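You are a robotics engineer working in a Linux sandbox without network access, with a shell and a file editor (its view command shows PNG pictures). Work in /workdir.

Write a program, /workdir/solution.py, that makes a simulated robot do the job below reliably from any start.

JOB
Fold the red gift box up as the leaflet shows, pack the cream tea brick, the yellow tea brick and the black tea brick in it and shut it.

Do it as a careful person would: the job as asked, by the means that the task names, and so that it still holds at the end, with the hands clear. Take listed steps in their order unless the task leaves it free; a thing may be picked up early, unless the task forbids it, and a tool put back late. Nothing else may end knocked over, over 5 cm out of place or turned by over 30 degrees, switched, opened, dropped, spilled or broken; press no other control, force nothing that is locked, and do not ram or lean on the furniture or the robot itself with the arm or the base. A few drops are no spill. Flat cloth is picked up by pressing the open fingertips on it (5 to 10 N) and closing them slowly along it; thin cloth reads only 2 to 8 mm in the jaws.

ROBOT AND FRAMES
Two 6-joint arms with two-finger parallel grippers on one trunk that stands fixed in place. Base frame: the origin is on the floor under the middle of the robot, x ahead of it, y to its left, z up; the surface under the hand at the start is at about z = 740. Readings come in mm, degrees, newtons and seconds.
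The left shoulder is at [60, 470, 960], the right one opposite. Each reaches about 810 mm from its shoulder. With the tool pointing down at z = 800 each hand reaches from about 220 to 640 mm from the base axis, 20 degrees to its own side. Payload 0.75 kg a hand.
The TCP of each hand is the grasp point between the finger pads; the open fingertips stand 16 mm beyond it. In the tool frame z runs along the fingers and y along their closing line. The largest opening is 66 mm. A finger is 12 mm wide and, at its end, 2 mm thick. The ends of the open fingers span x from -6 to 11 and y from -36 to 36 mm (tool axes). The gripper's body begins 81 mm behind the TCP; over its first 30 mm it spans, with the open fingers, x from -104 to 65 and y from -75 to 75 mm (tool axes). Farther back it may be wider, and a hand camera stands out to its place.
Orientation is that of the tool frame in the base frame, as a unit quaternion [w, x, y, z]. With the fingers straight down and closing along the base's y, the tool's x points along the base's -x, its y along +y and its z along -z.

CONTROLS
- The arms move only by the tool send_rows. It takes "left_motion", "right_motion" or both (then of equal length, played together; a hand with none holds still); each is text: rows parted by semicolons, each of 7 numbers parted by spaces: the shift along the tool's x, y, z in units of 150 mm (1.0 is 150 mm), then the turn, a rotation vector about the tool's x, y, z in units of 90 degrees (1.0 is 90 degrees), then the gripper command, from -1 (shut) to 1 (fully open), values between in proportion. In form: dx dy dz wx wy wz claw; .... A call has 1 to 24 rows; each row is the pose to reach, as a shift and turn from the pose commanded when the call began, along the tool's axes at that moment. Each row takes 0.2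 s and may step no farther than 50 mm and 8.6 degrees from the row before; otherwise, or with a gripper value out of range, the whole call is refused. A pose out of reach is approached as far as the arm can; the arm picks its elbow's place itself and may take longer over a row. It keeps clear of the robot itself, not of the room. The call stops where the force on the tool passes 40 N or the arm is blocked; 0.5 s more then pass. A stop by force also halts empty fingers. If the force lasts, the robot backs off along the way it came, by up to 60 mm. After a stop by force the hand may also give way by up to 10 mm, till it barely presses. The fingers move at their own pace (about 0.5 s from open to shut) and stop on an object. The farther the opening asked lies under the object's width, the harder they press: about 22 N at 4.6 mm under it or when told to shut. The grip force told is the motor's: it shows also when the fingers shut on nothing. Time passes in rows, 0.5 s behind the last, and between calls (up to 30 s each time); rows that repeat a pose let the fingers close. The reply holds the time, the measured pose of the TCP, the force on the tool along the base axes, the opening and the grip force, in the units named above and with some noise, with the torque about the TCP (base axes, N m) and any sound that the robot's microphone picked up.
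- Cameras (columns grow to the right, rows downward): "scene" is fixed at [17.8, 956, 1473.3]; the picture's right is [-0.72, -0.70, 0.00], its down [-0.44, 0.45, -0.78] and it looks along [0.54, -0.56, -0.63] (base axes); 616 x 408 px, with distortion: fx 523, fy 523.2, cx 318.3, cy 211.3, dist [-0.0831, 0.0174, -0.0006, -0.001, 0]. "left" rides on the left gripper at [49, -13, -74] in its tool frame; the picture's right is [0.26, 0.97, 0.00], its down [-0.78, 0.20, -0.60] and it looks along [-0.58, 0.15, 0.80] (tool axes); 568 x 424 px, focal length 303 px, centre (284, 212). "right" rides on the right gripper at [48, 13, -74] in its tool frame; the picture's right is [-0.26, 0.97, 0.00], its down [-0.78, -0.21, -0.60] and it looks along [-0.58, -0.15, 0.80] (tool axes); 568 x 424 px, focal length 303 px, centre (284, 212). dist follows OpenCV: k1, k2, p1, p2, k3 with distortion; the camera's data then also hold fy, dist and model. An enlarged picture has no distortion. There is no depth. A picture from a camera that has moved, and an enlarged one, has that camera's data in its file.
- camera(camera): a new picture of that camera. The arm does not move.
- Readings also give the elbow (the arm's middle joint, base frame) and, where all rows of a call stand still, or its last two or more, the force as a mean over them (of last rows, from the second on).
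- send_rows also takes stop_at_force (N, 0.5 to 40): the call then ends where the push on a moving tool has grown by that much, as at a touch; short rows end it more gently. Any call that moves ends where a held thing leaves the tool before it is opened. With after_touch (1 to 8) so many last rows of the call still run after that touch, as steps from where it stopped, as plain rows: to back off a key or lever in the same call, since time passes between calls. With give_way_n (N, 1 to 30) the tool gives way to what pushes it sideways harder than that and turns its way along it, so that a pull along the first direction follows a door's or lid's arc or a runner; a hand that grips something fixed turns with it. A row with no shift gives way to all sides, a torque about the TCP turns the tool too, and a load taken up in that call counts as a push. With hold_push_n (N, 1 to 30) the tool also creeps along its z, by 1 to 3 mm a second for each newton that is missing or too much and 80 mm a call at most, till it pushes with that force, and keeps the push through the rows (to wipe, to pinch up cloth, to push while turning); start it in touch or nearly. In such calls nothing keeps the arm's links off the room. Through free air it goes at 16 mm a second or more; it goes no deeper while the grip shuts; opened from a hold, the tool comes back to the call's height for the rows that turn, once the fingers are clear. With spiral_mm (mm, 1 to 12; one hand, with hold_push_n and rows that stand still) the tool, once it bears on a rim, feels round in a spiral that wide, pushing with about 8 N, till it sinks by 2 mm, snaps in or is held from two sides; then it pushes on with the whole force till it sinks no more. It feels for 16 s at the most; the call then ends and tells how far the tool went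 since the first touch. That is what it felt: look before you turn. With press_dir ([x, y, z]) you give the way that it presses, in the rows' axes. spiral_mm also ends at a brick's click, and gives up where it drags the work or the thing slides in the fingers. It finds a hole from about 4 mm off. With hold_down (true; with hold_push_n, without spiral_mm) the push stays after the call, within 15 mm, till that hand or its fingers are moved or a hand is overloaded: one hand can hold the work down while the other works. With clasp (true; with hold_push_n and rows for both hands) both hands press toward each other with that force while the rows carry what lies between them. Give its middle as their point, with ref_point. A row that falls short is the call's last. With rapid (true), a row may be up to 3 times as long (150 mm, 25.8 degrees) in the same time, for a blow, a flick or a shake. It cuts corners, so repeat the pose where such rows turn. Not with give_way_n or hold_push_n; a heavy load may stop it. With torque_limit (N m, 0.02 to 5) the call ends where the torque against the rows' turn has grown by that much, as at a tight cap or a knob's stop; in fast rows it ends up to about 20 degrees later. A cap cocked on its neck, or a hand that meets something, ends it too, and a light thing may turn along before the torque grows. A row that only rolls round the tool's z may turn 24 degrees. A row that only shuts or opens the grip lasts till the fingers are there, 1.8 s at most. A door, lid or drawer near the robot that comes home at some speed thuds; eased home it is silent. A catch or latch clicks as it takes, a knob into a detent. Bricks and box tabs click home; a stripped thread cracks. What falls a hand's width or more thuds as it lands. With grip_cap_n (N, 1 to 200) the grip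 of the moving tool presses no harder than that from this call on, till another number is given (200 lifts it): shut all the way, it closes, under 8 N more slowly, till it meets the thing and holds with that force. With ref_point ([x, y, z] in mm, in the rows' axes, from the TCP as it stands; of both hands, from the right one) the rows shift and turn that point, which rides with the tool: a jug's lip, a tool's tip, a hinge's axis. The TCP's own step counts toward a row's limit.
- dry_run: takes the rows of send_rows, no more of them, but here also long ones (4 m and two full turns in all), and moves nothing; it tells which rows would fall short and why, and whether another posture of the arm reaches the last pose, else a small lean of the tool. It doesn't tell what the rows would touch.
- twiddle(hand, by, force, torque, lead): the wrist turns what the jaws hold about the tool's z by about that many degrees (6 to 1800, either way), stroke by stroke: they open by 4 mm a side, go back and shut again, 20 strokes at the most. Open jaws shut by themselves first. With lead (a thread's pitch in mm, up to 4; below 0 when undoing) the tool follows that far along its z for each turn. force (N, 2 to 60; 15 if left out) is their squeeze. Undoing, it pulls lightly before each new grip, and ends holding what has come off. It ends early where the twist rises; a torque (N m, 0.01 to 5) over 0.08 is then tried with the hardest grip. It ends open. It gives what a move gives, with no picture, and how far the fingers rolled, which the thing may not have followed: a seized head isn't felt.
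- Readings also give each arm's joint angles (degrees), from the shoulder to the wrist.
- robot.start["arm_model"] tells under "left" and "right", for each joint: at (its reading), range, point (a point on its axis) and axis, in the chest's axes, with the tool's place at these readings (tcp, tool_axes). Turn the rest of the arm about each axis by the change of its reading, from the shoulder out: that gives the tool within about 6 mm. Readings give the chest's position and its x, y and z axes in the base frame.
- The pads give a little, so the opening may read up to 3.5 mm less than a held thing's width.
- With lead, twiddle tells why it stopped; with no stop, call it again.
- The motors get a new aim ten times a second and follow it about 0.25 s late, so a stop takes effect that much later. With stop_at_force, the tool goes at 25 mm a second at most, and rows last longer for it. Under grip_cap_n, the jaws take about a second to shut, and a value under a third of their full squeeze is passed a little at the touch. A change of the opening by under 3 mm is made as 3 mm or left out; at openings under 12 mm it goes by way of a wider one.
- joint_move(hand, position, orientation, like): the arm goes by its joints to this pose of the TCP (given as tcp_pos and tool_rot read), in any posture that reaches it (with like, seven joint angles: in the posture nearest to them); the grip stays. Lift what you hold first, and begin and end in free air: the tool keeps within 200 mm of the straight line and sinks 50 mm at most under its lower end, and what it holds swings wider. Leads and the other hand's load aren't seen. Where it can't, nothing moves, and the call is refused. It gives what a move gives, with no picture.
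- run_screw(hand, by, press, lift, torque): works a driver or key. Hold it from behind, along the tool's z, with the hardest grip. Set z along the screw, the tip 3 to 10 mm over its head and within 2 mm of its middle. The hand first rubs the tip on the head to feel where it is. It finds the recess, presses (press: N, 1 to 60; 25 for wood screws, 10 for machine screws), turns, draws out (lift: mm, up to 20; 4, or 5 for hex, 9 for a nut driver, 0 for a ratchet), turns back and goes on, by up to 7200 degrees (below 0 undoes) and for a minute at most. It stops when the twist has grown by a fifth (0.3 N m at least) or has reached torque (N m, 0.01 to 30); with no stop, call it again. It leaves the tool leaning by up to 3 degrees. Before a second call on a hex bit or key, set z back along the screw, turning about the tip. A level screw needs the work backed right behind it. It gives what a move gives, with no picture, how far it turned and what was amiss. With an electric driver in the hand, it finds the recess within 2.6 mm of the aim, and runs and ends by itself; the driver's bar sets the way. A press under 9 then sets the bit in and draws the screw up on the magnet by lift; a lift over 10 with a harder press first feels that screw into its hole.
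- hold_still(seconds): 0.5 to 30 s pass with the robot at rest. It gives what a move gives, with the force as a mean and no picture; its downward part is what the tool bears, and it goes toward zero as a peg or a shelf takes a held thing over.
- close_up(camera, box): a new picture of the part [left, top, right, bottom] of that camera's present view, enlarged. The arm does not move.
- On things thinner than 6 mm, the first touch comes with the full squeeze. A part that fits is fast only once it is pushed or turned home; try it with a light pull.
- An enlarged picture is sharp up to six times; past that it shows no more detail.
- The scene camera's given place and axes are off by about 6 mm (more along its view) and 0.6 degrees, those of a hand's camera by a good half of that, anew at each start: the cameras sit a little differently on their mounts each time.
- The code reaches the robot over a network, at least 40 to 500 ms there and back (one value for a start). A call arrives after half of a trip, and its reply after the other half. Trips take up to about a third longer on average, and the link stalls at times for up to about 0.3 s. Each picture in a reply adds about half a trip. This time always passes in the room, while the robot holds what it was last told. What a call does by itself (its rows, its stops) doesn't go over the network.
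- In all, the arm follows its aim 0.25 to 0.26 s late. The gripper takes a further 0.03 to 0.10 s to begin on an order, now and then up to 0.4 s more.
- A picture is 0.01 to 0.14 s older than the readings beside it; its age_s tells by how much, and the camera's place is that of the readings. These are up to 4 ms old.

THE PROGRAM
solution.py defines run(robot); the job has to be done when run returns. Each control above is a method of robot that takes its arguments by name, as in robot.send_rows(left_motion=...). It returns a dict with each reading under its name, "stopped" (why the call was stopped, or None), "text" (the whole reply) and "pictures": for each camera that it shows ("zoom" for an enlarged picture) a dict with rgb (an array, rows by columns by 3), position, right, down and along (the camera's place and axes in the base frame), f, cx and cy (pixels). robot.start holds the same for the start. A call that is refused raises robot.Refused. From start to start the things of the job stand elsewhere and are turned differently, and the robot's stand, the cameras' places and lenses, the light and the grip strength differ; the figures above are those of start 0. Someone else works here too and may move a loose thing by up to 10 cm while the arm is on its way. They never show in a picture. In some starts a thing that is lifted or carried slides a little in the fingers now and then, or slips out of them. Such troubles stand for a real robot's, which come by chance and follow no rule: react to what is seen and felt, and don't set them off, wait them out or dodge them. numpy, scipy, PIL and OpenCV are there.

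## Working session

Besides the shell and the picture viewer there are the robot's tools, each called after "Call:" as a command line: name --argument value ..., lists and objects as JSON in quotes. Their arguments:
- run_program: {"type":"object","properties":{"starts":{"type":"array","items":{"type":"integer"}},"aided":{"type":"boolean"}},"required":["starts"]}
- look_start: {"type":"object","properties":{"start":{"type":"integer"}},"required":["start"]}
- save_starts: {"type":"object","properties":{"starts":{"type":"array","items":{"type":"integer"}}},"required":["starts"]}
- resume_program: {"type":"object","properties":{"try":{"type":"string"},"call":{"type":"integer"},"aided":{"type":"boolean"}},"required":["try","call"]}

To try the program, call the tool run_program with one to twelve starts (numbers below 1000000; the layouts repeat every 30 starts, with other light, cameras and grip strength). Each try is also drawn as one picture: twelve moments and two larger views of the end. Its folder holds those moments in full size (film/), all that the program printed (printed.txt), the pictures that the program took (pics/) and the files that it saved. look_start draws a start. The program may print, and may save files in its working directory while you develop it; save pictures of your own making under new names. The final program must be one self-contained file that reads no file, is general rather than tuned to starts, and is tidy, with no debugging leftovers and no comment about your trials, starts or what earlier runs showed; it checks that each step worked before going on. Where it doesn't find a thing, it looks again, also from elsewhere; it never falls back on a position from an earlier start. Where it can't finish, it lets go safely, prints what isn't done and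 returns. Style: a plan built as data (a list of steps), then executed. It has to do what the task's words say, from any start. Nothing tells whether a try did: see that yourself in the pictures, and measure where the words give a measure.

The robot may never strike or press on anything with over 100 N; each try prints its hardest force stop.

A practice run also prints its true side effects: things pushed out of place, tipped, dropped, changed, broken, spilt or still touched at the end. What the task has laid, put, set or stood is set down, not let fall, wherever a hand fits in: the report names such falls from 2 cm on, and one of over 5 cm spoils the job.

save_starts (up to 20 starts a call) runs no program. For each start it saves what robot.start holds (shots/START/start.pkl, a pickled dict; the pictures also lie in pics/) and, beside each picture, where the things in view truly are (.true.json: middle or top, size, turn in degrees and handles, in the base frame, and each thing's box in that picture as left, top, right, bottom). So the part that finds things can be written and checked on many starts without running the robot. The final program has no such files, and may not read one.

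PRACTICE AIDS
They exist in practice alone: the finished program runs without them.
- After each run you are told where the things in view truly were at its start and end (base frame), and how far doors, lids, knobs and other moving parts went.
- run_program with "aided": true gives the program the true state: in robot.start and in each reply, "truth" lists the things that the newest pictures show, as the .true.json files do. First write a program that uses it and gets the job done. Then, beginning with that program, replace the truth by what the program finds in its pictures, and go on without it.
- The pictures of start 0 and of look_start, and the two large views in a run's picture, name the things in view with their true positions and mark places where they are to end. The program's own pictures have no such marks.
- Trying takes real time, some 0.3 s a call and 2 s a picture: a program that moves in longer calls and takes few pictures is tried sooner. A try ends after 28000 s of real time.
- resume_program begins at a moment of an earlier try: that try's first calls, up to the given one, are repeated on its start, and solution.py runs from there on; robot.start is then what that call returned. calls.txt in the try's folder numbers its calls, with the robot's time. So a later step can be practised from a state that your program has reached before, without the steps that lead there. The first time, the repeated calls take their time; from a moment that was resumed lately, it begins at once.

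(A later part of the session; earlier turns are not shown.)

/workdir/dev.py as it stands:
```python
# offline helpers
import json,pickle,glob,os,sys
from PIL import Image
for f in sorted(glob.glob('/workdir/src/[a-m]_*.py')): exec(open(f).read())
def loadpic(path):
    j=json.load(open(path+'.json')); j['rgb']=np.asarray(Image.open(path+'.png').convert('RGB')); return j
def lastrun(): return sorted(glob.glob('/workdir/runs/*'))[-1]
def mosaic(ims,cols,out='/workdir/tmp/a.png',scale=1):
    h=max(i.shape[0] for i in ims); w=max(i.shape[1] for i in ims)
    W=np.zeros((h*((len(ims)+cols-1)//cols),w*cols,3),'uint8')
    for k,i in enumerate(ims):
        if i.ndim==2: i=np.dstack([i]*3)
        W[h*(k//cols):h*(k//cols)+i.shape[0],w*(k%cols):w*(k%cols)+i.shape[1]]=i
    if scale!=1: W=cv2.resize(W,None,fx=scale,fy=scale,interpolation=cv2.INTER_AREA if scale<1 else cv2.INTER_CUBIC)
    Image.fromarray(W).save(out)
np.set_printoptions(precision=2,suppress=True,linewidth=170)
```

```bash
cd /workdir && cat src/k_*.py src/n_*.py; cat mk.sh tr.sh t.sh; nproc
```

```text
# ---------------------------------------------------------------- the plan

# Where the box lies for each part of the work, so that both hands reach it leaning to their own sides.
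SIDES, FRONT, WINGS, LID = flat(375, 0, -90), flat(405, 20, 0), flat(505, 0, 90), flat(400, -70, 0)

SIDE_HOLD = Hold((-15, 0, 1), 180, 20, 0, 22)
EAR_HOLD = Hold((-50, -10, 1), 180, 15, 90, 20)
FRONT_HOLD = Hold((20, -76, 1), 270, 25, 180, 20)
KINK_HOLD = Hold((-21, -89, 1), 90, 42, 0, 24)
FLOOR_HOLD = Hold((0, 24, 1), 90, 42, 0, 24)
LID_HOLD = Hold((-45, 130, 1), 180, 25, 180, 22)
WING_HOLD = Hold((-20, 165, 1), 180, 25, 180, 24)
FLAP_HOLD = Hold((-20, 150, 1), 260, 35, 200, 24)
WALL_HOLD = Hold((-18, -53, 47.5), 270, 40, 180, 13)

# A step: its name, where the box must lie, what to do, and the range of angles for each fold that shows it done.
Step = namedtuple("Step", "what place act folds done", defaults=({}, None))


def make_plan():
    plan = [Step("find the blank", None, get_bearings)]
    plan += [Step(f"lay the {colour} brick aside", None, partial(lay_aside, colour=colour)) for colour in COLOURS]
    plan += [Step("calibrate the arms at the work place", SIDES, calibrate)]
    for side in HANDS:
        name = side + " side"
        plan += [Step(f"start the {name}", SIDES, partial(start_side, side=side), {name: (6, 110)})]
    for side in HANDS:
        name = side + " side"
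        act = partial(sweep, hand=side, name=name, top=149, radius=35, along=0 * V, holder=mirrored(SIDE_HOLD, side))
        plan += [Step(f"fold the {name} up", SIDES, act, {name: (70, 100)})]
    for side in HANDS:
        holder = mirrored(EAR_HOLD, side)
        plan += [Step(f"turn the {side} {end} ear in", SIDES, partial(turn_ear, side=side, end=end, holder=holder),
                      {f"{side} {end} ear": (66, 105)}) for end in ("front", "back")]
        plan += [Step(f"square the {side} back ear", SIDES, partial(flatten_ear, side=side, holder=holder), {side + " back ear": (85, 105)})]
    plan += [Step("start the front wall", FRONT, partial(start_crease, crease="front", top=32, side="left", holder=FRONT_HOLD), {"front": (3.5, 110)}),
             Step("bend the inner wall", FRONT, partial(kink, holder=KINK_HOLD), {"top": (42, 110)}),
             Step("lock the front wall", FRONT, partial(roll_over, holder=FLOOR_HOLD), {"front": (80, 100), "inner": (60, 125)},
                  lambda rig: rig.clicks >= 2),
             Step("start the lid", WINGS, partial(start_crease, crease="lid", top=30, side="right", holder=LID_HOLD), {"lid": (4, 60)})]
    for side in HANDS:
        name = side + " wing"
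        act = partial(sweep, hand=OTHER[side], name=name, top=178, radius=27, along=12 * V, holder=mirrored(WING_HOLD, side))
        plan += [Step(f"fold the {name} up", WINGS, act, {name: (86, 105)})]
    plan += [Step("fold the flap up", LID, partial(sweep, hand="left", name="flap", top=100, radius=27, along=0 * U, holder=FLAP_HOLD),
                  {"flap": (35, 100)}),
             Step("raise the back wall", LID, partial(raise_back, holder=WALL_HOLD), {"back": (25, 100), "lid": (10, 100)})]
    plan += [Step(f"pack the {colour} brick", LID, partial(pack, colour=colour), {}, partial(is_packed, colour=colour))
             for colour in COLOURS]
    plan += [Step("check the bricks", LID, count_bricks, {}, lambda rig: all(is_packed(rig, colour) for colour in COLOURS)),
             Step("tuck the lid in", LID, partial(shut, holder=WALL_HOLD), {"back": (80, 98), "lid": (79, 102), "flap": (70, 125)}),
             Step("press the lid flush", LID, press_flush, {"back": (82, 98), "lid": (85, 102)})]
    return plan


PLAN = make_plan()
TRIES = 4


def let_go(rig):
    """Opens the fingers a little and takes both hands back and up, out of the work."""
    for hand in reversed(HANDS):
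        arm = rig.arms[hand]
        try:
            if arm.width > 0.5 or arm.opening > 0:
                rig.go(hand, [Way(arm.goal, arm.width + 30)] * 2, cap=NO_CAP)
            if arm.tip[2] < rig.belief.table + 150:
                withdraw(rig, hand, 70)
            rise(rig, hand, 190)
        except Trouble as trouble:
            print(f"the {hand} hand could not back off: {trouble}")
        arm.pressing = 0.0


def is_done(rig, step):
    angles = rig.belief.angles
    return all(low <= angles[fold] <= high for fold, (low, high) in step.folds.items()) and (step.done is None or step.done(rig))


def attempt(rig, step, again):
    if again and step.place is not None:
        survey(rig, step.folds)
        if step.folds and is_done(rig, step):
            return True
    if step.place is not None:
        bring(rig, step.place)
    step.act(rig)
    if step.folds:
        survey(rig, step.folds)
    return is_done(rig, step)


def carry_out(rig, step):
    for count in range(TRIES):
        try:
            if attempt(rig, step, count > 0):
                return True
            print(f"{step.what}: the check shows it not done")
        except Trouble as trouble:
            print(f"{step.what}: {trouble}")
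            let_go(rig)
    return False


def run(robot):
    rig = Rig(robot)
    for number, step in enumerate(PLAN):
        if not carry_out(rig, step):
            print("Not done:", "; ".join(left.what for left in PLAN[number:]))
            return
    print("The box is folded, packed and shut.")
import pickle,os,sys,time,traceback
from PIL import Image
np.set_printoptions(precision=1,suppress=True,linewidth=200)
TN={'front':'front wall','top':'wall top','inner':'inner wall','back':'back wall','flap':'lid flap','left wing':'left lid wing','right wing':'right lid wing'}
_log=open('log.txt','a',buffering=1) if os.path.basename(os.getcwd())!='workdir' else sys.stdout
def log(*a): _log.write(' '.join(map(str,a))+'\n')
_print=print
def print(*a): _print(*a); log('!!',*a)
def short(f): return ''.join(w[0] for w in f.split()) if ' ' in f else f
class Spy:
    """counts calls, remembers the truth, traces each call"""
    def __init__(s,robot,n=0): s.r=robot; s.n=n; s.start=robot.start; s.Refused=robot.Refused; s.truth={}; s.bricks=[]; s.clock=0; s.keep(robot.start); s.rig=None; s.old={}; s.tr=open('trace.txt','a',buffering=1)
    def keep(s,r):
        for t in r.get('truth') or []:
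            if t['name']!='tea brick': s.truth[t['name']]=t
        s.bricks=[t for t in r.get('truth') or [] if t['name']=='tea brick']
        if 'clock' in r: s.clock=r['clock']
    def __getattr__(s,name):
        def call(**k):
            s.n+=1
            r=getattr(s.r,name)(**k); s.keep(r); s.last=r
            extra=[l for l in r['text'].splitlines() if not l.startswith(('clock','left_','right_','chest','left joints','right joints')) and 'times; it' not in l and 'stops so far' not in l]
            f=sys._getframe(1); st=[]
            while f and len(st)<9: st.append(f.f_code.co_name); f=f.f_back
            st=[x for x in st if x not in('play','go','work','run','attempt','carry_out','debug','<module>','take','g','<listcomp>') and not x.startswith('_')][:3]
            if extra and name not in('camera','close_up'): log('   [%d]'%s.n,'<'.join(st),extra)
            line='%d %.0fs %s'%(s.n,s.clock,'<'.join(st))
            if name in('send_rows','joint_move') and s.rig:
                B=inv(s.rig.belief.box)
                for h in HANDS:
                    if h+'_motion' in k or k.get('hand')==h:
                        a=s.rig.arms[h]; T=s.rig.belief.tool(h,a.chain.inverse(from_reading(r[h+'_tcp_pos'],r[h+'_tool_rot']))[0])
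                        line+=' %s%s lag%s w%.1f F%s'%(h[0],apply(B@T,TIP).round(),((apply(a.goal,TIP)-apply(T,TIP))@B[:3,:3].T).round(),r[h+'_gripper_width'],np.r_[B[:3,:3]@r[h+'_wrist_force'],r[h+'_finger_force']].round())
            if s.truth.get('red gift box'):
                b=s.truth['red gift box']; now=dict(s.angles(),x=b['centre'][0],y=b['centre'][1],z=b['centre'][2],yaw=b['yaw'],tilt=b['tilt'])
                ch={f:a for f,a in now.items() if abs(a-s.old.get(f,0))>.9}; s.old.update(ch)
                line+=' | '+' '.join('%s=%.0f'%(short(f),a) for f,a in ch.items())
            s.tr.write(re.sub(r'\s+',' ',line.replace('.]',']').replace('. ',' ').replace('[ ','[').replace('-0 ','0 '))+'\n')
            return r
        return call
    def angles(s):
        return {f:s.truth['red gift box '+TN.get(f,f)]['now'] for f in FOLDS if 'red gift box '+TN.get(f,f) in s.truth}
def compare(rig):
    r=rig.robot; be=rig.belief; b=r.truth.get('red gift box'); B=be.box
    if not b: return 'box %s %.0f '%(B[:2,3],yaw_of(B))+' '.join('%s=%.0f'%(short(f),a) for f,a in be.angles.items() if abs(a)>2)
    an=r.angles(); last=getattr(r,'shown',{}); r.__dict__['shown']=dict(an); last=last if isinstance(last,dict) else {}
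    return 'box %s %.0f err %s %.1f '%(B[:2,3].round(),yaw_of(B),B[:3,3]+[0,0,1]-b['centre'],wrap(yaw_of(B)-b['yaw']))+' '.join('%s=%.0f(%.0f)'%(short(f),a,be.angles[f]) for f,a in an.items() if abs(a-be.angles[f])>2.5 or abs(a-last.get(f,0))>1.5)
def save(rig,k):
    pickle.dump((rig.robot.n,k,{k:v for k,v in rig.__dict__.items() if k not in('belief','arms','robot')},{k:v for k,v in rig.belief.__dict__.items() if k!='chains'},{h:{k:v for k,v in a.__dict__.items() if k not in('chain','belief')} for h,a in rig.arms.items()},{h:a.chain.__dict__ for h,a in rig.arms.items()}),open(f'ck_{rig.robot.n}.pkl','wb'))
def load(robot,path):
    n,k,rd,bd,ad,cd=pickle.load(open(path,'rb'))
    rig=Rig.__new__(Rig); rig.__dict__.update(rd); rig.robot=robot and Spy(robot,n)
    ch={}
    for h in HANDS: ch[h]=Chain.__new__(Chain); ch[h].__dict__.update(cd[h])
    rig.belief=Belief.__new__(Belief); rig.belief.__dict__.update(bd); rig.belief.chains=ch; rig.arms={}
    for h in HANDS:
        a=Arm.__new__(Arm); a.__dict__.update(ad[h]); a.chain=ch[h]; a.belief=rig.belief; rig.arms[h]=a
    return rig,k
def snap(rig,tag,at=(0,0,20),size=170):
    """scene close-up round a point of the box frame"""
    v=View('scene',SCENE[0]); P=apply(inv(v.read),apply(rig.belief.box,at)); u=v.project(P); w=size*v.f[0]/P[2]
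    w=max(w,52); box=[int(max(u[0]-w,0)),int(max(u[1]-w*.66,0)),int(min(u[0]+w,v.width)),int(min(u[1]+w*.66,v.height))]
    im=np.ascontiguousarray(rig.robot.close_up(camera='scene',box=box)['pictures']['zoom']['rgb'])
    im=np.uint8(255*np.clip(im/np.percentile(im,99),0,1)**.7)
    cv2.putText(im,'%d %s'%(rig.robot.n,tag),(4,18),0,.6,(255,255,0),2); Image.fromarray(im).save('snap_%04d.jpg'%rig.robot.n)
SCENE=[None]
def overlay(be,view,name,tag=''):
    C=inv(be.box)@be.camera(view)[0]; im=np.uint8(255*np.clip(view.rgb/np.percentile(view.rgb,99),0,1)**.7)
    im[view.hidden]=im[view.hidden]//2+np.uint8([0,0,60])
    m=match_rim(view,C,be.angles,3); tg=m.target[m.found]
    for ring in outlines(be.angles):
        X=apply(inv(C),ring)
        if X[:,2].min()>10: cv2.polylines(im,[np.int32(view.project(X)*16)],True,(0,255,255),1,cv2.LINE_AA,4)
    for t in tg: im[int(np.clip(t[1]+.5,0,view.height-1)),int(np.clip(t[0]+.5,0,view.width-1))]=(255,255,0)
    cv2.putText(im,'%s %s'%(name,tag),(4,18),0,.6,(255,255,0),2); Image.fromarray(im).save('ov_%s.jpg'%name)
_see=Belief.see_box; RIG=[None]
def see_box(be,views,reaches):
    rig=RIG[0]; n=rig.robot.n; st=be.state; tips={h:apply(inv(be.box),a.tip) for h,a in rig.arms.items()}
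    who=[sys._getframe(k).f_code.co_name for k in (1,2)]; who=who[who[0]=='fit_box']
    met,tried=_see(be,views,reaches)
    rig.robot.tr.write('   %s %s %d/%d %s\n'%(who,''.join(v.name[0] for v in views),met,tried,(apply(inv(be.box),rig.arms[views[0].name].tip)-tips[views[0].name]) if who=='look' else ''))
    if who!='seek_box':
        for v in views: overlay(be,v,'%04d%s'%(n,v.name[0]),'%s %d/%d'%(who,met,tried))
    if not os.path.exists('see_%04d.pkl'%n): pickle.dump((st,reaches,[(v.name,v.rgb,v.read,v.f,v.centre,v.dist,np.packbits(v.hidden)) for v in views],rig.robot.angles(),rig.robot.truth.get('red gift box'),{h:c.__dict__ for h,c in be.chains.items()}),open('see_%04d.pkl'%n,'wb'))
    return met,tried
_spot=spot_bricks
def spot_bricks_(view,camera,plane,radius):
    f=_spot(view,camera,plane,radius); r=RIG[0].robot; out=[]
    for c,(fit,T) in f.items():
        t=min(r.bricks,key=lambda b:np.linalg.norm(b['centre'][:2]-T[:2,3]),default=None)
        out.append('%s %.2f %s'%(c,fit,T[:2,3].round())+(' err %s %.0f'%(T[:2,3]-t['centre'][:2],wrap(2*(yaw_of(T)-t['yaw']))/2) if t else ''))
    r.tr.write('   spot '+'; '.join(out)+'\n'); return f
def debug(robot,ck=None,stop=99,tries=None,after=None):
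    global TRIES,spot_bricks
    Belief.see_box=see_box; spot_bricks=spot_bricks_
    if tries: TRIES=tries
    if ck:
        import glob; d=sorted(glob.glob('/workdir/runs/'+ck[0].replace('.','_start')+'*'))[0]; rig,k=load(robot,'%s/ck_%d.pkl'%(d,ck[1])); SCENE[0]=pickle.load(open(d+'/scene.pkl','rb'))
    else: rig,k=Rig(Spy(robot)),0; SCENE[0]=robot.start['pictures']['scene']
    pickle.dump(SCENE[0],open('scene.pkl','wb')); RIG[0]=rig.robot.rig=rig; t0=time.time()
    try:
        for k in range(k,min(stop,len(PLAN))):
            rig.robot.tr.write('== %d %s\n'%(k,PLAN[k].what))
            ok=carry_out(rig,PLAN[k]); save(rig,k+1)
            log('%d %s%s [%d %.0fs/%.0fs] %s'%(k,PLAN[k].what,'' if ok else ' FAILED',rig.robot.n,rig.robot.clock,time.time()-t0,compare(rig)))
            if not ok: break
        if after: after(rig)
    except Exception: log(traceback.format_exc()); raise
#!/bin/bash
# mk.sh 'args of debug()'
cd /workdir; cat src/[a-n]_*.py > solution.py; printf '\ndef run(robot):\n    debug(robot,%s)\n' "$1" >> solution.py; python3 -c "import ast;ast.parse(open('solution.py').read())"
#!/bin/bash
# tr.sh run first last [pattern]
awk -v a=$2 -v b=$3 '/^[0-9]/{n=$1} n>=a&&n<=b' $(ls -d /workdir/runs/${1/./_start} /workdir/runs/$1_* 2>/dev/null | head -1)/trace.txt | grep -vE "take_of_box|^[0-9]+ [0-9]+s (swing|rise|spot).*\| ?$" | grep -E "${4:-.}" | sed -E 's/^([0-9]+) [0-9]+s /\1 /; s/<[a-z_<]+//; s/ F\[[^]]*\]/'"${F:+&}"'/g' | cut -c1-170
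#!/bin/bash
cd /workdir; PYTHONPATH=/workdir:$PYTHONPATH python3 "$@"
2
```

```bash
cd /workdir && ls runs | tail -8; ls tmp | head -80 | tr '\n' ' '; cat rep.py ov.py; cat runs/077_start3/log.txt | cut -c1-200; cat tmp/g5.py
```

```text
073_start12
074_start12
075_start12
076_start12
077_start0
077_start1
077_start2
077_start3
a.png b.py b1.py b2.py cal.pkl f1.py f2.py f3.py f4.py f5.py fake.py g1.py g2.py g3.py g4.py g5.py l.py m.py m0.png m1.png m1.py q.py r1.py rec.pkl t.py t1.py top.py v1.py v2.py from dev import *
def load_see(f):
    st,reaches,vs,an,b,cd=pickle.load(open(f,'rb')); ch={}
    for h in HANDS: ch[h]=Chain.__new__(Chain); ch[h].__dict__.update(cd[h])
    be=Belief(ch); be.state=st; views=[]
    for name,rgb,read,f_,c,dist,hid in vs:
        v=View(name,dict(rgb=rgb,right=read[:3,0],down=read[:3,1],along=read[:3,2],position=read[:3,3],f=f_[0],fy=f_[1],cx=c[0]+.5,cy=c[1]+.5,dist=dist))
        v.hidden=np.unpackbits(hid)[:v.hidden.size].reshape(v.hidden.shape)>0; views.append(v)
    return be,views,reaches,an,b
def run_dir(n): return sorted(glob.glob('/workdir/runs/%s*'%n.replace('.','_start')))[0]
# mosaic of overlays: ov.py run name...
from dev import *
d=sorted(glob.glob('/workdir/runs/'+sys.argv[1].replace('.','_start')+'*'))[0]
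fs=[f for n in sys.argv[2:] for f in sorted(glob.glob(d+'/ov_%04d*.jpg'%int(n))+glob.glob(d+'/snap_%04d*.jpg'%int(n)))]
mosaic([np.asarray(Image.open(f)) for f in fs],min(len(fs),2 if len(fs)<5 else 3),scale=1 if len(fs)<5 else .8)
0 find the blank [27 49s/45s] box [502. 247.] 17 err [-2.3 -4.  -0.4] -0.3 
1 lay the cream brick aside [66 112s/101s] box [502. 247.] 17 err [-2.3 -4.  -0.4] -0.3 
2 lay the yellow brick aside [80 134s/114s] box [502. 247.] 17 err [-2.3 -4.  -0.4] -0.3 
3 lay the black brick aside [94 159s/128s] box [502. 247.] 17 err [-2.3 -4.  -0.4] -0.3 
4 calibrate the arms at the work place [136 248s/192s] box [377.  -9.] -90 err [-3.9 -2.6 -0.9] -0.7 
5 start the left side [150 270s/211s] box [377. -11.] -90 err [-4.2 -3.  -0.9] -0.7 ls=11(11)
6 start the right side [164 291s/229s] box [378.  -8.] -89 err [-4.3 -3.2 -0.9] -0.0 rs=11(9)
!! fold the left side up: the check shows it not done
!! fold the left side up: the box is not as it was last seen
!! fold the left side up: the box is not as it was last seen
7 fold the left side up FAILED [210 354s/275s] box [380.  -9.] -89 err [-3.2 -2.8 -1.1] -0.3 ls=76(69) lfe=-9(-11) lbe=-9(-14)
from rep import *
be,views,reaches,an,b=load_see(run_dir('077.3')+'/see_0188.pkl')
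print({f:round(be.angles[f],1) for f in FOLDS if 'left' in f},an)
print(be.see_box(views,reaches),{f:round(be.angles[f],1) for f in FOLDS if 'left' in f})
for a in range(64,86,2):
    A={**be.angles,'left side':a,'left front ear':-9,'left back ear':-9}
    print(a,[round(agreement(be,[v],A),1) for v in views],end='; ')
ims=[]
for v in views:
  for A in (be.angles,{**be.angles,**an}):
    C=inv(be.box)@be.camera(v)[0]; c=v.project(apply(inv(C),np.array([-110,0,20.])))
    S=4; x0,y0=int(c[0]-70),int(max(c[1]-55,0))
    im=cv2.resize(v.rgb[y0:y0+110,x0:x0+140],None,fx=S,fy=S,interpolation=cv2.INTER_CUBIC).copy()
    m=match_rim(v,C,A,3); idx,px,nrm,br=red_borders(v,C,A)
    for p,t,f in zip(px,m.target,m.found):
        cv2.circle(im,tuple(np.int32((p-[x0,y0]+.5)*S)),1,(0,255,255),-1)
        if f: cv2.circle(im,tuple(np.int32((t-[x0,y0]+.5)*S)),1,(0,0,255),-1)
    ims.append(im)
mosaic(ims,2)
```

```bash
cd /workdir && for s in 0 1 2; do echo == $s; cat runs/077_start$s/log.txt | cut -c1-220; done
```

```text
== 0
0 find the blank [27 64s/59s] box [380. 177.] -75 err [-1.2  1.6  0.4] -0.1 
1 lay the cream brick aside [46 100s/93s] box [380. 177.] -75 err [-1.2  1.6  0.4] -0.1 
2 lay the yellow brick aside [59 127s/110s] box [380. 177.] -75 err [-1.2  1.6  0.4] -0.1 
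3 lay the black brick aside [73 156s/127s] box [380. 177.] -75 err [-1.2  1.6  0.4] -0.1 
   [81] bring ['stopped in row 7 (left hand): the force on the tool passed its limit at 40 N (the readings are from after the stop); the commanded pose is now the measured one']
!! calibrate the arms at the work place: stopped in row 7 (left hand): the force on the tool passed its limit at 40 N (the readings are from after the stop); the commanded pose is now the measured one
4 calibrate the arms at the work place [129 286s/206s] box [377.  -6.] -90 err [-1.6  1.8 -1.2] -0.1 
5 start the left side [143 314s/229s] box [380.  -7.] -91 err [-1.5  1.8 -1.3] 0.3 ls=11(10)
!! start the right side: the right hand does not hold what it should (opening 18 mm)
!! start the right side: the right hand does not hold what it should (opening 18 mm)
!! start the right side: the right hand does not hold what it should (opening 14 mm)
6 start the right side FAILED [196 416s/296s] box [378.  -4.] -90 err [ 0.6 -7.1 -1.7] -1.3 
== 1
0 find the blank [27 53s/47s] box [392. 236.] -19 err [ 4.8 -0.2  0.6] -0.5 
1 lay the cream brick aside [70 122s/109s] box [392. 236.] -19 err [ 4.8 -0.2  0.6] -0.5 
2 lay the yellow brick aside [84 144s/122s] box [392. 236.] -19 err [ 4.8 -0.2  0.6] -0.5 
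3 lay the black brick aside [99 174s/139s] box [392. 236.] -19 err [ 4.8 -0.2  0.6] -0.5 
!! calibrate the arms at the work place: the left hand does not hold what it should (opening 43 mm)
4 calibrate the arms at the work place [172 324s/248s] box [372.  -6.] -90 err [ 3.7 -0.  -1.8] -0.4 
5 start the left side [186 347s/267s] box [372.  -7.] -91 err [ 3.9 -0.1 -1.9] 0.3 ls=10(10)
6 start the right side [200 370s/286s] box [373.  -4.] -90 err [ 3.5 -0.3 -1.9] -0.4 rs=11(10)
7 fold the left side up [225 408s/317s] box [372.  -7.] -90 err [ 3.4 -1.1 -0.9] -0.2 ls=77(77) lfe=-11(-12) lbe=-11(-11)
!! fold the right side up: the box is not as it was last seen
!! fold the right side up: the box is not as it was last seen
8 fold the right side up [284 500s/383s] box [373.  -7.] -90 err [ 3.2 -1.5 -1.9] -0.3 rs=76(76) rfe=-7(-9) rbe=-7(-7)
9 turn the left front ear in [307 546s/429s] box [372.  -6.] -89 err [ 4.  -1.3 -1.9] -0.2 lfe=74(74)
10 turn the left back ear in [329 589s/469s] box [372.  -6.] -89 err [ 2.8 -1.2 -1.8] -0.7 lbe=73(74)
!! square the left back ear: the check shows it not done
!! square the left back ear: the check shows it not done
!! square the left back ear: the check shows it not done
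11 square the left back ear FAILED [397 730s/580s] box [379.  -3.] -90 err [ 2.8  0.7 -1.8] -0.0 ls=60(60) lbe=45(46)
== 2
0 find the blank [28 57s/51s] box [369. 264.] 7 err [-1.6  4.  -0.6] 0.4 
1 lay the cream brick aside [51 95s/84s] box [369. 264.] 7 err [-1.6  4.  -0.6] 0.4 
2 lay the yellow brick aside [64 114s/99s] box [369. 264.] 7 err [-1.6  4.  -0.6] 0.4 
3 lay the black brick aside [82 144s/119s] box [369. 264.] 7 err [-1.6  4.  -0.6] 0.4 
4 calibrate the arms at the work place [173 339s/246s] box [379.  -8.] -90 err [ 3.7  4.4 -1.7] 0.3 
5 start the left side [187 363s/266s] box [379. -11.] -91 err [ 4.   5.  -1.7] 0.8 ls=10(10)
6 start the right side [201 387s/286s] box [381. -10.] -91 err [ 4.   4.2 -1.8] 0.2 rs=11(10)
7 fold the left side up [226 427s/319s] box [383. -10.] -90 err [ 4.4  3.5 -1.7] 0.6 ls=79(78) lfe=-15(-16) lbe=-15(-15)
8 fold the right side up [250 467s/350s] box [383.  -7.] -90 err [ 5.2  4.6 -1.6] 0.6 rs=78(78) rfe=-9(-10) rbe=-9(-9)
9 turn the left front ear in [273 514s/392s] box [384.  -7.] -90 err [ 4.3  4.4 -1.5] 0.6 lfe=73(73)
10 turn the left back ear in [295 560s/436s] box [384.  -5.] -90 err [ 4.   5.  -1.4] 1.0 lbe=73(73)
11 square the left back ear [315 604s/473s] box [385.  -4.] -90 err [ 2.5  5.2 -1.4] 1.0 ls=74(76) lbe=93(93)
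12 turn the right front ear in [338 652s/516s] box [385.  -6.] -91 err [ 3.5  5.9 -0.3] 1.1 rfe=74(74)
13 turn the right back ear in [360 697s/553s] box [384.  -8.] -91 err [ 2.   6.7 -1.2] 0.6 rbe=73(73)
14 square the right back ear [380 742s/586s] box [385. -10.] -91 err [ 1.7  5.4 -0.2] 0.6 rs=72(73) rbe=93(93)
15 start the front wall [416 809s/641s] box [407.  25.] 3 err [ 1.   6.5 -1.2] 0.9 front=7(6)
16 bend the inner wall [434 847s/669s] box [407.  30.] 2 err [-0.2  6.4 -1.1] 1.2 top=53(54)
   [456] follow<roll_over ['stopped in row 2 (right hand): the force on the tool passed its limit at 40 N (the readings are from after the stop); the commanded pose is now the measured one']
!! lock the front wall: stopped in row 2 (right hand): the force on the tool passed its limit at 40 N (the readings are from after the stop); the commanded pose is now the measured one
!! lock the front wall: the box is not as it was last seen
!! lock the front wall: the box is not as it was last seen
17 lock the front wall FAILED [497 958s/768s] box [404.  21.] 0 err [-0.4  5.3 -1. ] 0.5 front=50(50) top=53(83) inner=6(10) rs=78(77) rfe=78(83) ls=79(81) lfe=78(86)
```

```bash
cd /workdir && ./t.sh ov.py 077.2 315 434 && cat dev.py | head -60
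```

```text
# offline helpers
import json,pickle,glob,os,sys
from PIL import Image
for f in sorted(glob.glob('/workdir/src/[a-m]_*.py')): exec(open(f).read())
def loadpic(path):
    j=json.load(open(path+'.json')); j['rgb']=np.asarray(Image.open(path+'.png').convert('RGB')); return j
def lastrun(): return sorted(glob.glob('/workdir/runs/*'))[-1]
def mosaic(ims,cols,out='/workdir/tmp/a.png',scale=1):
    h=max(i.shape[0] for i in ims); w=max(i.shape[1] for i in ims)
    W=np.zeros((h*((len(ims)+cols-1)//cols),w*cols,3),'uint8')
    for k,i in enumerate(ims):
        if i.ndim==2: i=np.dstack([i]*3)
        W[h*(k//cols):h*(k//cols)+i.shape[0],w*(k%cols):w*(k%cols)+i.shape[1]]=i
    if scale!=1: W=cv2.resize(W,None,fx=scale,fy=scale,interpolation=cv2.INTER_AREA if scale<1 else cv2.INTER_CUBIC)
    Image.fromarray(W).save(out)
np.set_printoptions(precision=2,suppress=True,linewidth=170)
```

View /workdir/tmp/a.png

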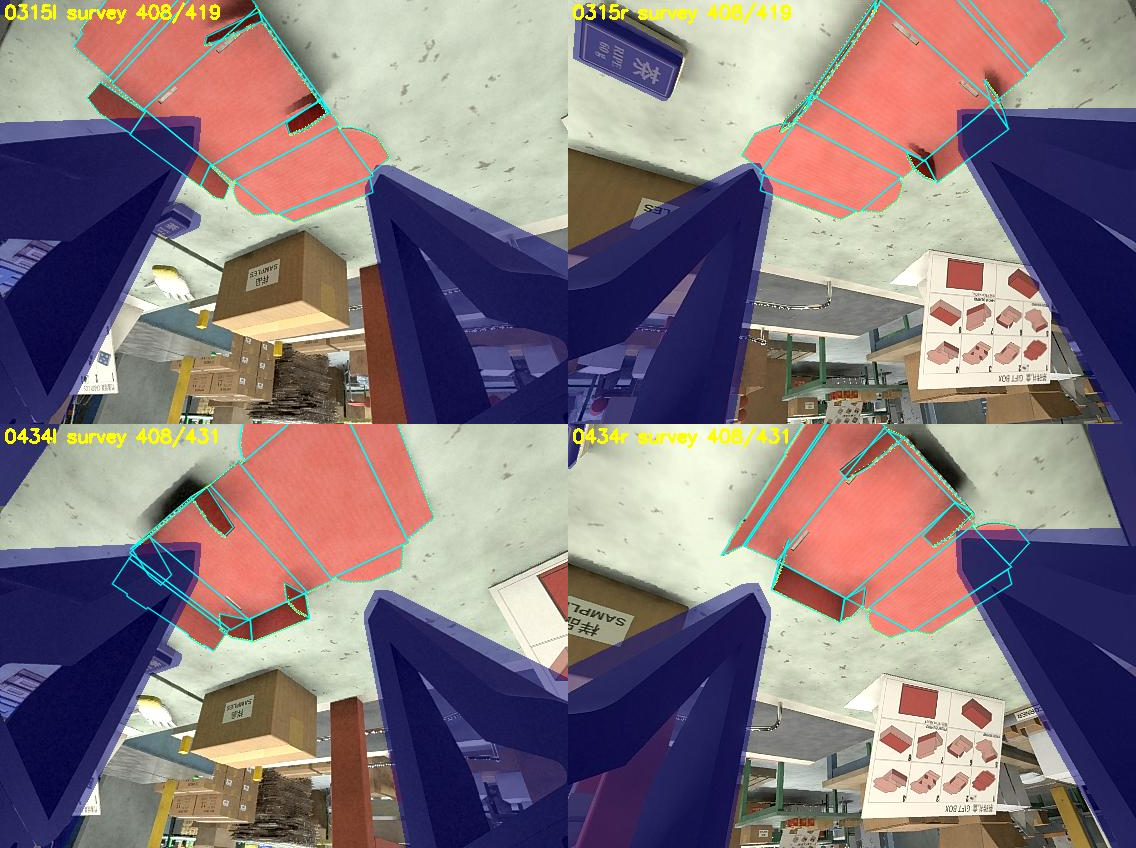

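```bash
cd /workdir && grep -nE "look [lr] " runs/077_start1/trace.txt | awk -F'look' '{print $2}' | tr '\n' ';' | cut -c1-1500; echo; ./tr.sh 077.1 225 245; ls runs/077_start1/ov_02[2-6]*
```

```text
 l 99/109 [ 0.2 -0.8  0.7]; l 92/105 [-1.6 -0.7 -0.1]; l 96/106 [ 0.2 -0.4  0.2]; l 90/99 [ 0.1 -0.6  0.5]; r 96/102 [-0.3 -0.3  1.7]; l 138/152 [0.2 0.8 0.4]; r 7/20 [ 0.3  0.3 -0. ]; r 129/146 [ 1.   0.8 -0.4]; l 9/36 [-0.3  0.3 -0.1]; r 130/149 [0.5 0.9 0.2]; l 8/33 [-0.1  0.5  0.2]; r 129/146 [0.7 1.  0.1]; l 11/31 [-0.1  0.2  0. ]; r 0/0 [0. 0. 0.]; l 24/40 [ 3.  -0.7  0.5]; r 0/0 [0. 0. 0.]; l 70/77 [ 3.1 -0.3  0.8]; r 0/0 [0. 0. 0.]; l 65/73 [ 2.8 -0.9  0.6]; r 0/0 [0. 0. 0.]; l 50/59 [ 2.5 -0.7  0.4]; r 0/0 [0. 0. 0.]; l 34/47 [ 2.2 -1.   0.2];

   refind lr 452/475 
   survey lr 464/478 
   survey lr 449/475 
== 8 fold the right side up
227 travel r[142 -1 45] lag[-2 1 0] w59.5 | 
   look r 129/146 [ 1.   0.8 -0.4]
229 slide_in r[141 -4 22] lag[-1 4 2] w59.4 | 
230 slide_in r[121 -3 23] lag[-2 3 1] w59.5 | 
232 travel l[-14 0 15] lag[-1 0 0] w0.0 | 
   look l 9/36 [-0.3  0.3 -0.1]
234 let_go r[119 -1 24] lag[0 1 -1] w64.9 | 
235 withdraw r[169 1 69] lag[2 -1 1] w65.5 | 
237 withdraw l[-38 -1 81] lag[-1 1 -0] w0.0 | 
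   refind lr 438/453 
   survey lr 440/454 
   survey lr 442/454 
244 travel r[141 1 45] lag[-1 -1 1] w59.5 | 
   look r 130/149 [0.5 0.9 0.2]
runs/077_start1/ov_0225l.jpg
runs/077_start1/ov_0225r.jpg
runs/077_start1/ov_0228r.jpg
runs/077_start1/ov_0233l.jpg
runs/077_start1/ov_0242l.jpg
runs/077_start1/ov_0242r.jpg
runs/077_start1/ov_0245r.jpg
runs/077_start1/ov_0250l.jpg
runs/077_start1/ov_0259l.jpg
runs/077_start1/ov_0259r.jpg
runs/077_start1/ov_0262r.jpg
runs/077_start1/ov_0267l.jpg
```

```bash
cd /workdir && ./t.sh ov.py 077.1 228 233 259
```

```text
(no output)
```

View /workdir/tmp/a.png

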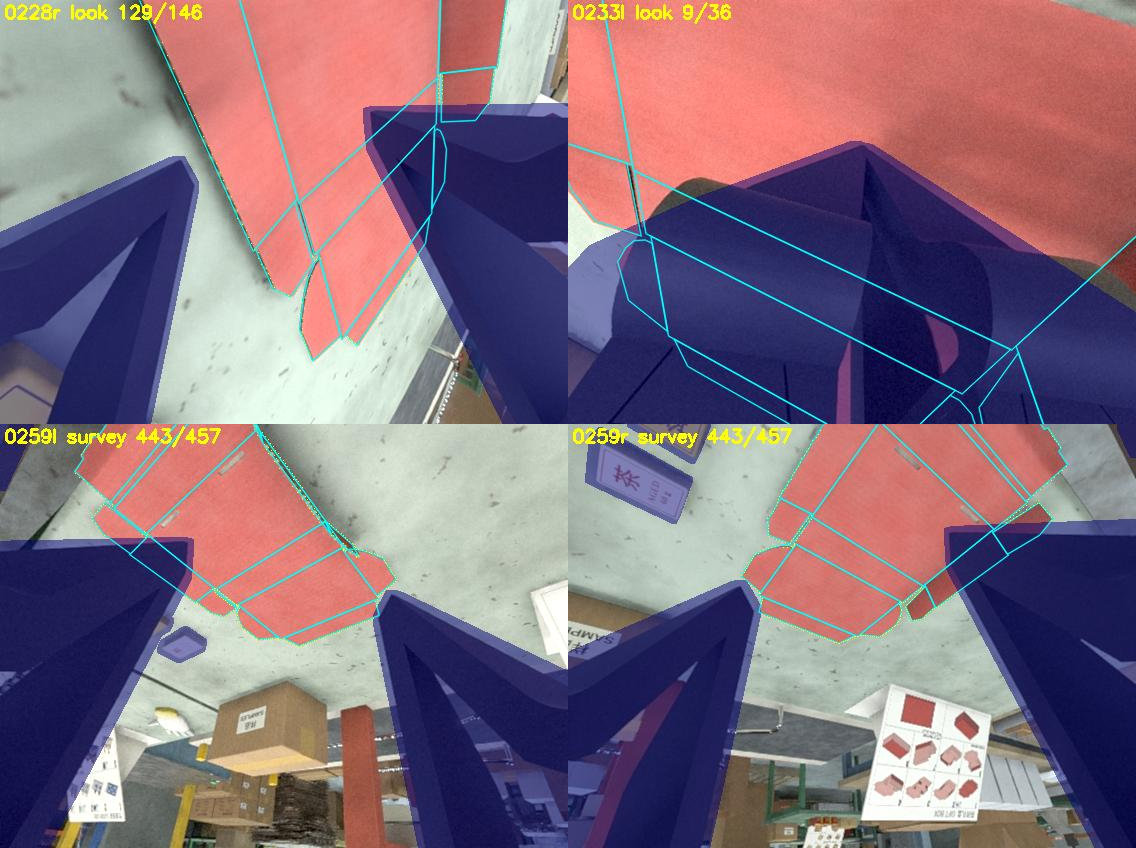

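```bash
cd /workdir && F=1 ./tr.sh 077.0 74 84; echo; F=1 ./tr.sh 077.0 130 152; echo; F=1 ./tr.sh 077.1 100 112;  echo; F=1 ./tr.sh 077.2 440 458
```

```text
76 travel l[-124 77 23] lag[0 1 -1] w53.0 F[2 3 4 0] | 
   look l 94/109 [0.3 0.2 0.6]
78 pinch_ear l[-125 78 9] lag[1 0 -1] w53.0 F[2 3 4 0] | 
79 pinch_ear l[-125 77 2] lag[1 1 -2] w41.7 F[-9 -9 12 6] | ls=2 y=177 z=742
80 pinch l[-124 77 2] lag[0 1 -2] w38.2 F[-8 -9 12 17] | y=176
81 bring l[-79 74 3] lag[149 -17 -3] w16.5 F[8 5 2 0] | ls=0 x=382 y=140 yaw=-78
82 anchor l[-80 74 3] lag[1 0 0] w0.0 F[-3 -3 -1 18] | y=144
83 anchor r[566 -197 254] lag[0 0 -0] w66.0 F[0 -1 -1 0] | 
84 let_go r[566 -197 254] lag[0 0 -0] w66.0 F[0 -2 -1 0] | 

131 travel l[-125 78 23] lag[1 0 0] w52.6 F[3 3 4 0] | 
   look l 93/103 [ 0.3 -0.1  0.3]
133 pinch_ear l[-124 78 11] lag[0 0 -1] w52.6 F[4 2 4 0] | 
134 pinch_ear l[-124 78 2] lag[0 0 -1] w39.4 F[-10 -8 7 0] | y=-6 yaw=-91
135 pinch l[-124 78 2] lag[0 0 -1] w38.5 F[-9 -8 6 15] | y=-7
136 start_side l[-123 79 7] lag[0 -1 -0] w38.5 F[12 9 -2 16] | ls=11 lbe=-1 x=380
137 start_side l[-123 79 12] lag[1 -1 -1] w48.5 F[-13 -9 4 0] | lbe=0 x=381 y=-9
138 withdraw l[-113 65 47] lag[1 0 0] w48.5 F[-1 1 -7 0] | 
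   refind lr 449/460 
   survey lr 449/460 
   survey lr 450/460 
== 6 start the right side
145 travel r[126 79 23] lag[-2 -1 1] w53.0 F[0 1 4 0] | 
   look r 82/102 [-0.5 -0.7  0.4]
147 pinch_ear r[124 78 10] lag[0 0 0] w53.0 F[-3 2 4 0] | 
148 pinch_ear r[125 79 4] lag[-1 -1 -2] w41.2 F[12 -10 12 4] | rs=1 x=380 y=-11 yaw=-90
149 pinch r[124 80 4] lag[0 -2 -3] w18.0 F[5 -5 11 2] | rs=0 x=379 y=-6 yaw=-89
150 let_go r[125 80 4] lag[-1 -2 -2] w47.2 F[7 -5 6 0] | y=9 yaw=-88
151 withdraw r[124 54 67] lag[0 0 1] w47.6 F[-8 8 -6 0] | x=378 y=10 yaw=-89

102 travel l[-122 78 21] lag[-2 0 1] w53.0 F[2 0 5 0] | 
   look l 99/109 [ 0.2 -0.8  0.7]
104 pinch_ear l[-122 78 7] lag[-1 0 1] w53.0 F[4 0 6 0] | 
105 pinch_ear l[-123 78 3] lag[-1 0 -3] w43.0 F[-11 2 17 10] | ls=2 x=385 y=237 z=742
106 pinch l[-123 78 3] lag[-1 0 -3] w42.7 F[-7 1 22 16] | 
107 let_go r[167 -636 252] lag[2 0 1] w66.0 F[7 3 -1 0] | 
108 let_go l[-123 78 3] lag[-1 0 -3] w64.6 F[-9 -1 22 0] | x=395 y=233
109 withdraw l[-126 79 67] lag[3 -1 3] w65.8 F[-2 0 -9 0] | 

440 travel l[0 24 3] lag[0 0 -2] w0.0 F[-7 8 24 24] r[ 0 -117 41] lag[0 1 1] w66.0 F[-3 -2 4 0] | 
   look r 62/71 [-3.1  2.7  0.8]
442 slide_in l[-1 25 3] lag[0 0 -2] w0.0 F[-7 8 23 24] r[ -3 -118 22] lag[3 1 0] w65.6 F[-15 -9 11 0] | 
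443 slide_in l[-1 25 3] lag[0 0 -2] w0.0 F[-6 8 24 24] r[-1 -78 22] lag[1 2 1] w66.0 F[-11 -9 5 1] | x=409
444 roll_over l[-1 25 3] lag[0 1 -2] w0.0 F[-9 11 22 24] r[0 -45 60] lag[0 3 1] w66.0 F[-14 -15 3 0] | front=80 top=50 rs=71 rfe=89 ls=71 lfe=89 y=21
445 follow l[-1 25 3] lag[0 1 -2] w0.0 F[-3 8 22 25] r[ 2 -49 61] lag[-2 0 -1] w66.0 F[2 0 5 0] | front=86 top=47 rfe=97 lfe=96
446 follow l[-1 25 3] lag[-1 1 -2] w0.0 F[-7 8 22 24] r[ 1 -53 56] lag[-1 0 -1] w50.7 F[2 0 3 1] | front=87 top=46
447 follow l[-1 25 3] lag[-1 1 -2] w0.0 F[-8 8 22 24] r[-1 -51 49] lag[1 1 1] w47.6 F[-2 -4 -6 0] | front=86 top=61 rs=74 rfe=103 ls=75 lfe=102
448 follow l[-1 25 3] lag[-1 1 -2] w0.0 F[-9 12 24 24] r[-1 -47 45] lag[0 0 -1] w44.9 F[-9 -10 6 1] | front=90 top=71 inner=4 rs=80 rfe=113 ls=80 lfe=112
449 follow l[-1 24 3] lag[-1 1 -2] w0.0 F[-6 7 23 24] r[0 -46 36] lag[0 0 2] w42.2 F[-10 -10 6 1] | top=90 inner=7 rs=92 rfe=112 ls=91 lfe=109 yaw=1
450 follow l[-1 24 3] lag[-1 1 -2] w0.0 F[-6 7 23 25] r[0 -46 39] lag[0 -1 -7] w38.1 F[-17 -18 17 5] | inner=9 rfe=111 lfe=106
451 follow l[-1 24 3] lag[-1 1 -2] w0.0 F[-4 9 23 24] r[0 -46 39] lag[0 -1 -7] w37.7 F[-9 -11 21 4] | top=89 ls=90 lfe=95
452 follow l[0 24 3] lag[-1 1 -2] w0.0 F[0 6 22 24] r[ 0 -46 39] lag[0 -1 -7] w37.7 F[-10 -13 24 4] | inner=10 lfe=94
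453 withdraw l[-2 112 98] lag[1 1 -0] w0.0 F[9 -7 -6 24] | inner=12 rfe=109 x=410 y=22 yaw=2
454 follow r[ 3 -41 40] lag[-3 -4 -12] w37.1 F[-18 -20 22 2] | top=88 inner=14 lfe=93 x=412 y=25
455 follow r[ 3 -41 40] lag[-3 -4 -12] w37.1 F[-14 -16 24 2] | rfe=108
456 follow r[ 3 -40 40] lag[-3 -6 -20] w36.7 F[10 11 4 8] | top=86 inner=18 rfe=107 y=26
457 anchor l[-2 113 98] lag[0 0 -0] w0.0 F[3 0 0 25] | 
458 anchor r[ 2 -40 41] lag[0 0 -0] w36.7 F[-8 -9 -1 8] | z=742
```

```bash
cd /workdir && ./tr.sh 077.2 28 82 | cut -c1-150; cat runs/077_start2/printed.txt | head; ls runs/077_start2 | grep -vE "^(ov|see|ck)_"
```

```text
== 1 lay the cream brick aside
   spot cream 0.71 [284.  21.] err [4.5 5. ] -0; black 0.71 [430. -10.] err [6.5 7.5] 1
   spot black 0.84 [428. -10.] err [5.  7.5] 0
   spot yellow 0.85 [ 274. -116.] err [8.  6.5] 0
40 travel r[-117 -229 54] lag[1 -1 -1] w66.0 | 
   spot cream 0.88 [282.  18.] err [2.6 2.4] 1; black 0.75 [427. -14.] err [3.8 4.4] 1
42 pick r[-119 -232 27] lag[0 -1 -1] w59.8 | 
43 pick r[-119 -232 9] lag[0 0 -1] w59.8 | 
44 pick r[-119 -231 9] lag[1 -1 -1] w43.5 | 
45 carry r[ 43 -533 37] lag[12 -17 1] w43.5 | 
46 carry r[ 52 -550 37] lag[3 0 1] w43.5 | 
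47 set_down r[ 55 -551 10] lag[0 0 -2] w43.5 | 
48 set_down r[ 54 -551 7] lag[1 0 1] w51.3 | 
49 set_down r[ 54 -553 61] lag[1 2 2] w66.0 | 
   spot cream 0.89 [ 495. -275.] err [9. 6.] 0
== 2 lay the yellow brick aside
54 travel r[-145 -364 54] lag[1 0 -1] w66.0 | 
   spot yellow 0.87 [ 272. -119.] err [6.2 3.1] 0; cream 0.63 [ 282. -143.] err [ 15.9 -21. ] 1
56 pick r[-146 -366 27] lag[0 -1 -1] w60.5 | 
57 pick r[-146 -367 9] lag[1 0 -1] w60.5 | 
58 pick r[-147 -367 7] lag[1 0 1] w43.5 | 
59 carry r[-105 -530 37] lag[1 0 1] w43.5 | 
60 set_down r[-104 -531 8] lag[1 1 0] w43.5 | 
61 set_down r[-103 -530 7] lag[-1 0 1] w51.3 | 
62 set_down r[-106 -532 61] lag[3 2 2] w66.0 | 
   spot yellow 0.88 [ 334. -276.] err [9.5 3. ] 0; cream 0.63 [ 334. -302.] err [  9.5 -23.5] 0
== 3 lay the black brick aside
68 travel r[ 22 -283 54] lag[-1 1 -2] w66.0 | 
   spot black 0.83 [427. -13.] err [4.  4.9] -0
70 pick r[ 21 -283 27] lag[0 1 -1] w59.8 | 
71 pick r[ 21 -282 8] lag[0 0 -0] w59.8 | 
72 pick r[ 19 -284 4] lag[2 1 4] w43.2 | 
73 carry r[ 55 -550 36] lag[0 -1 2] w43.2 | 
74 set_down r[ 61 -551 22] lag[-6 0 -14] w43.5 | 
75 set_down r[ 55 -552 7] lag[0 2 1] w51.3 | 
76 set_down r[ 54 -552 60] lag[1 1 3] w66.0 | 
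   spot 
   spot black 0.71 [ 509. -280.] err [19.   0.5] 0
== 4 calibrate the arms at the work place
lock the front wall: stopped in row 2 (right hand): the force on the tool passed its limit at 40 N (the readings are from after the stop); the commanded pose is now the measured one
lock the front wall: the box is not as it was last seen
lock the front wall: the box is not as it was last seen
calls.txt
film
film.png
log.txt
pics
printed.txt
scene.pkl
solution.py
trace.txt
```

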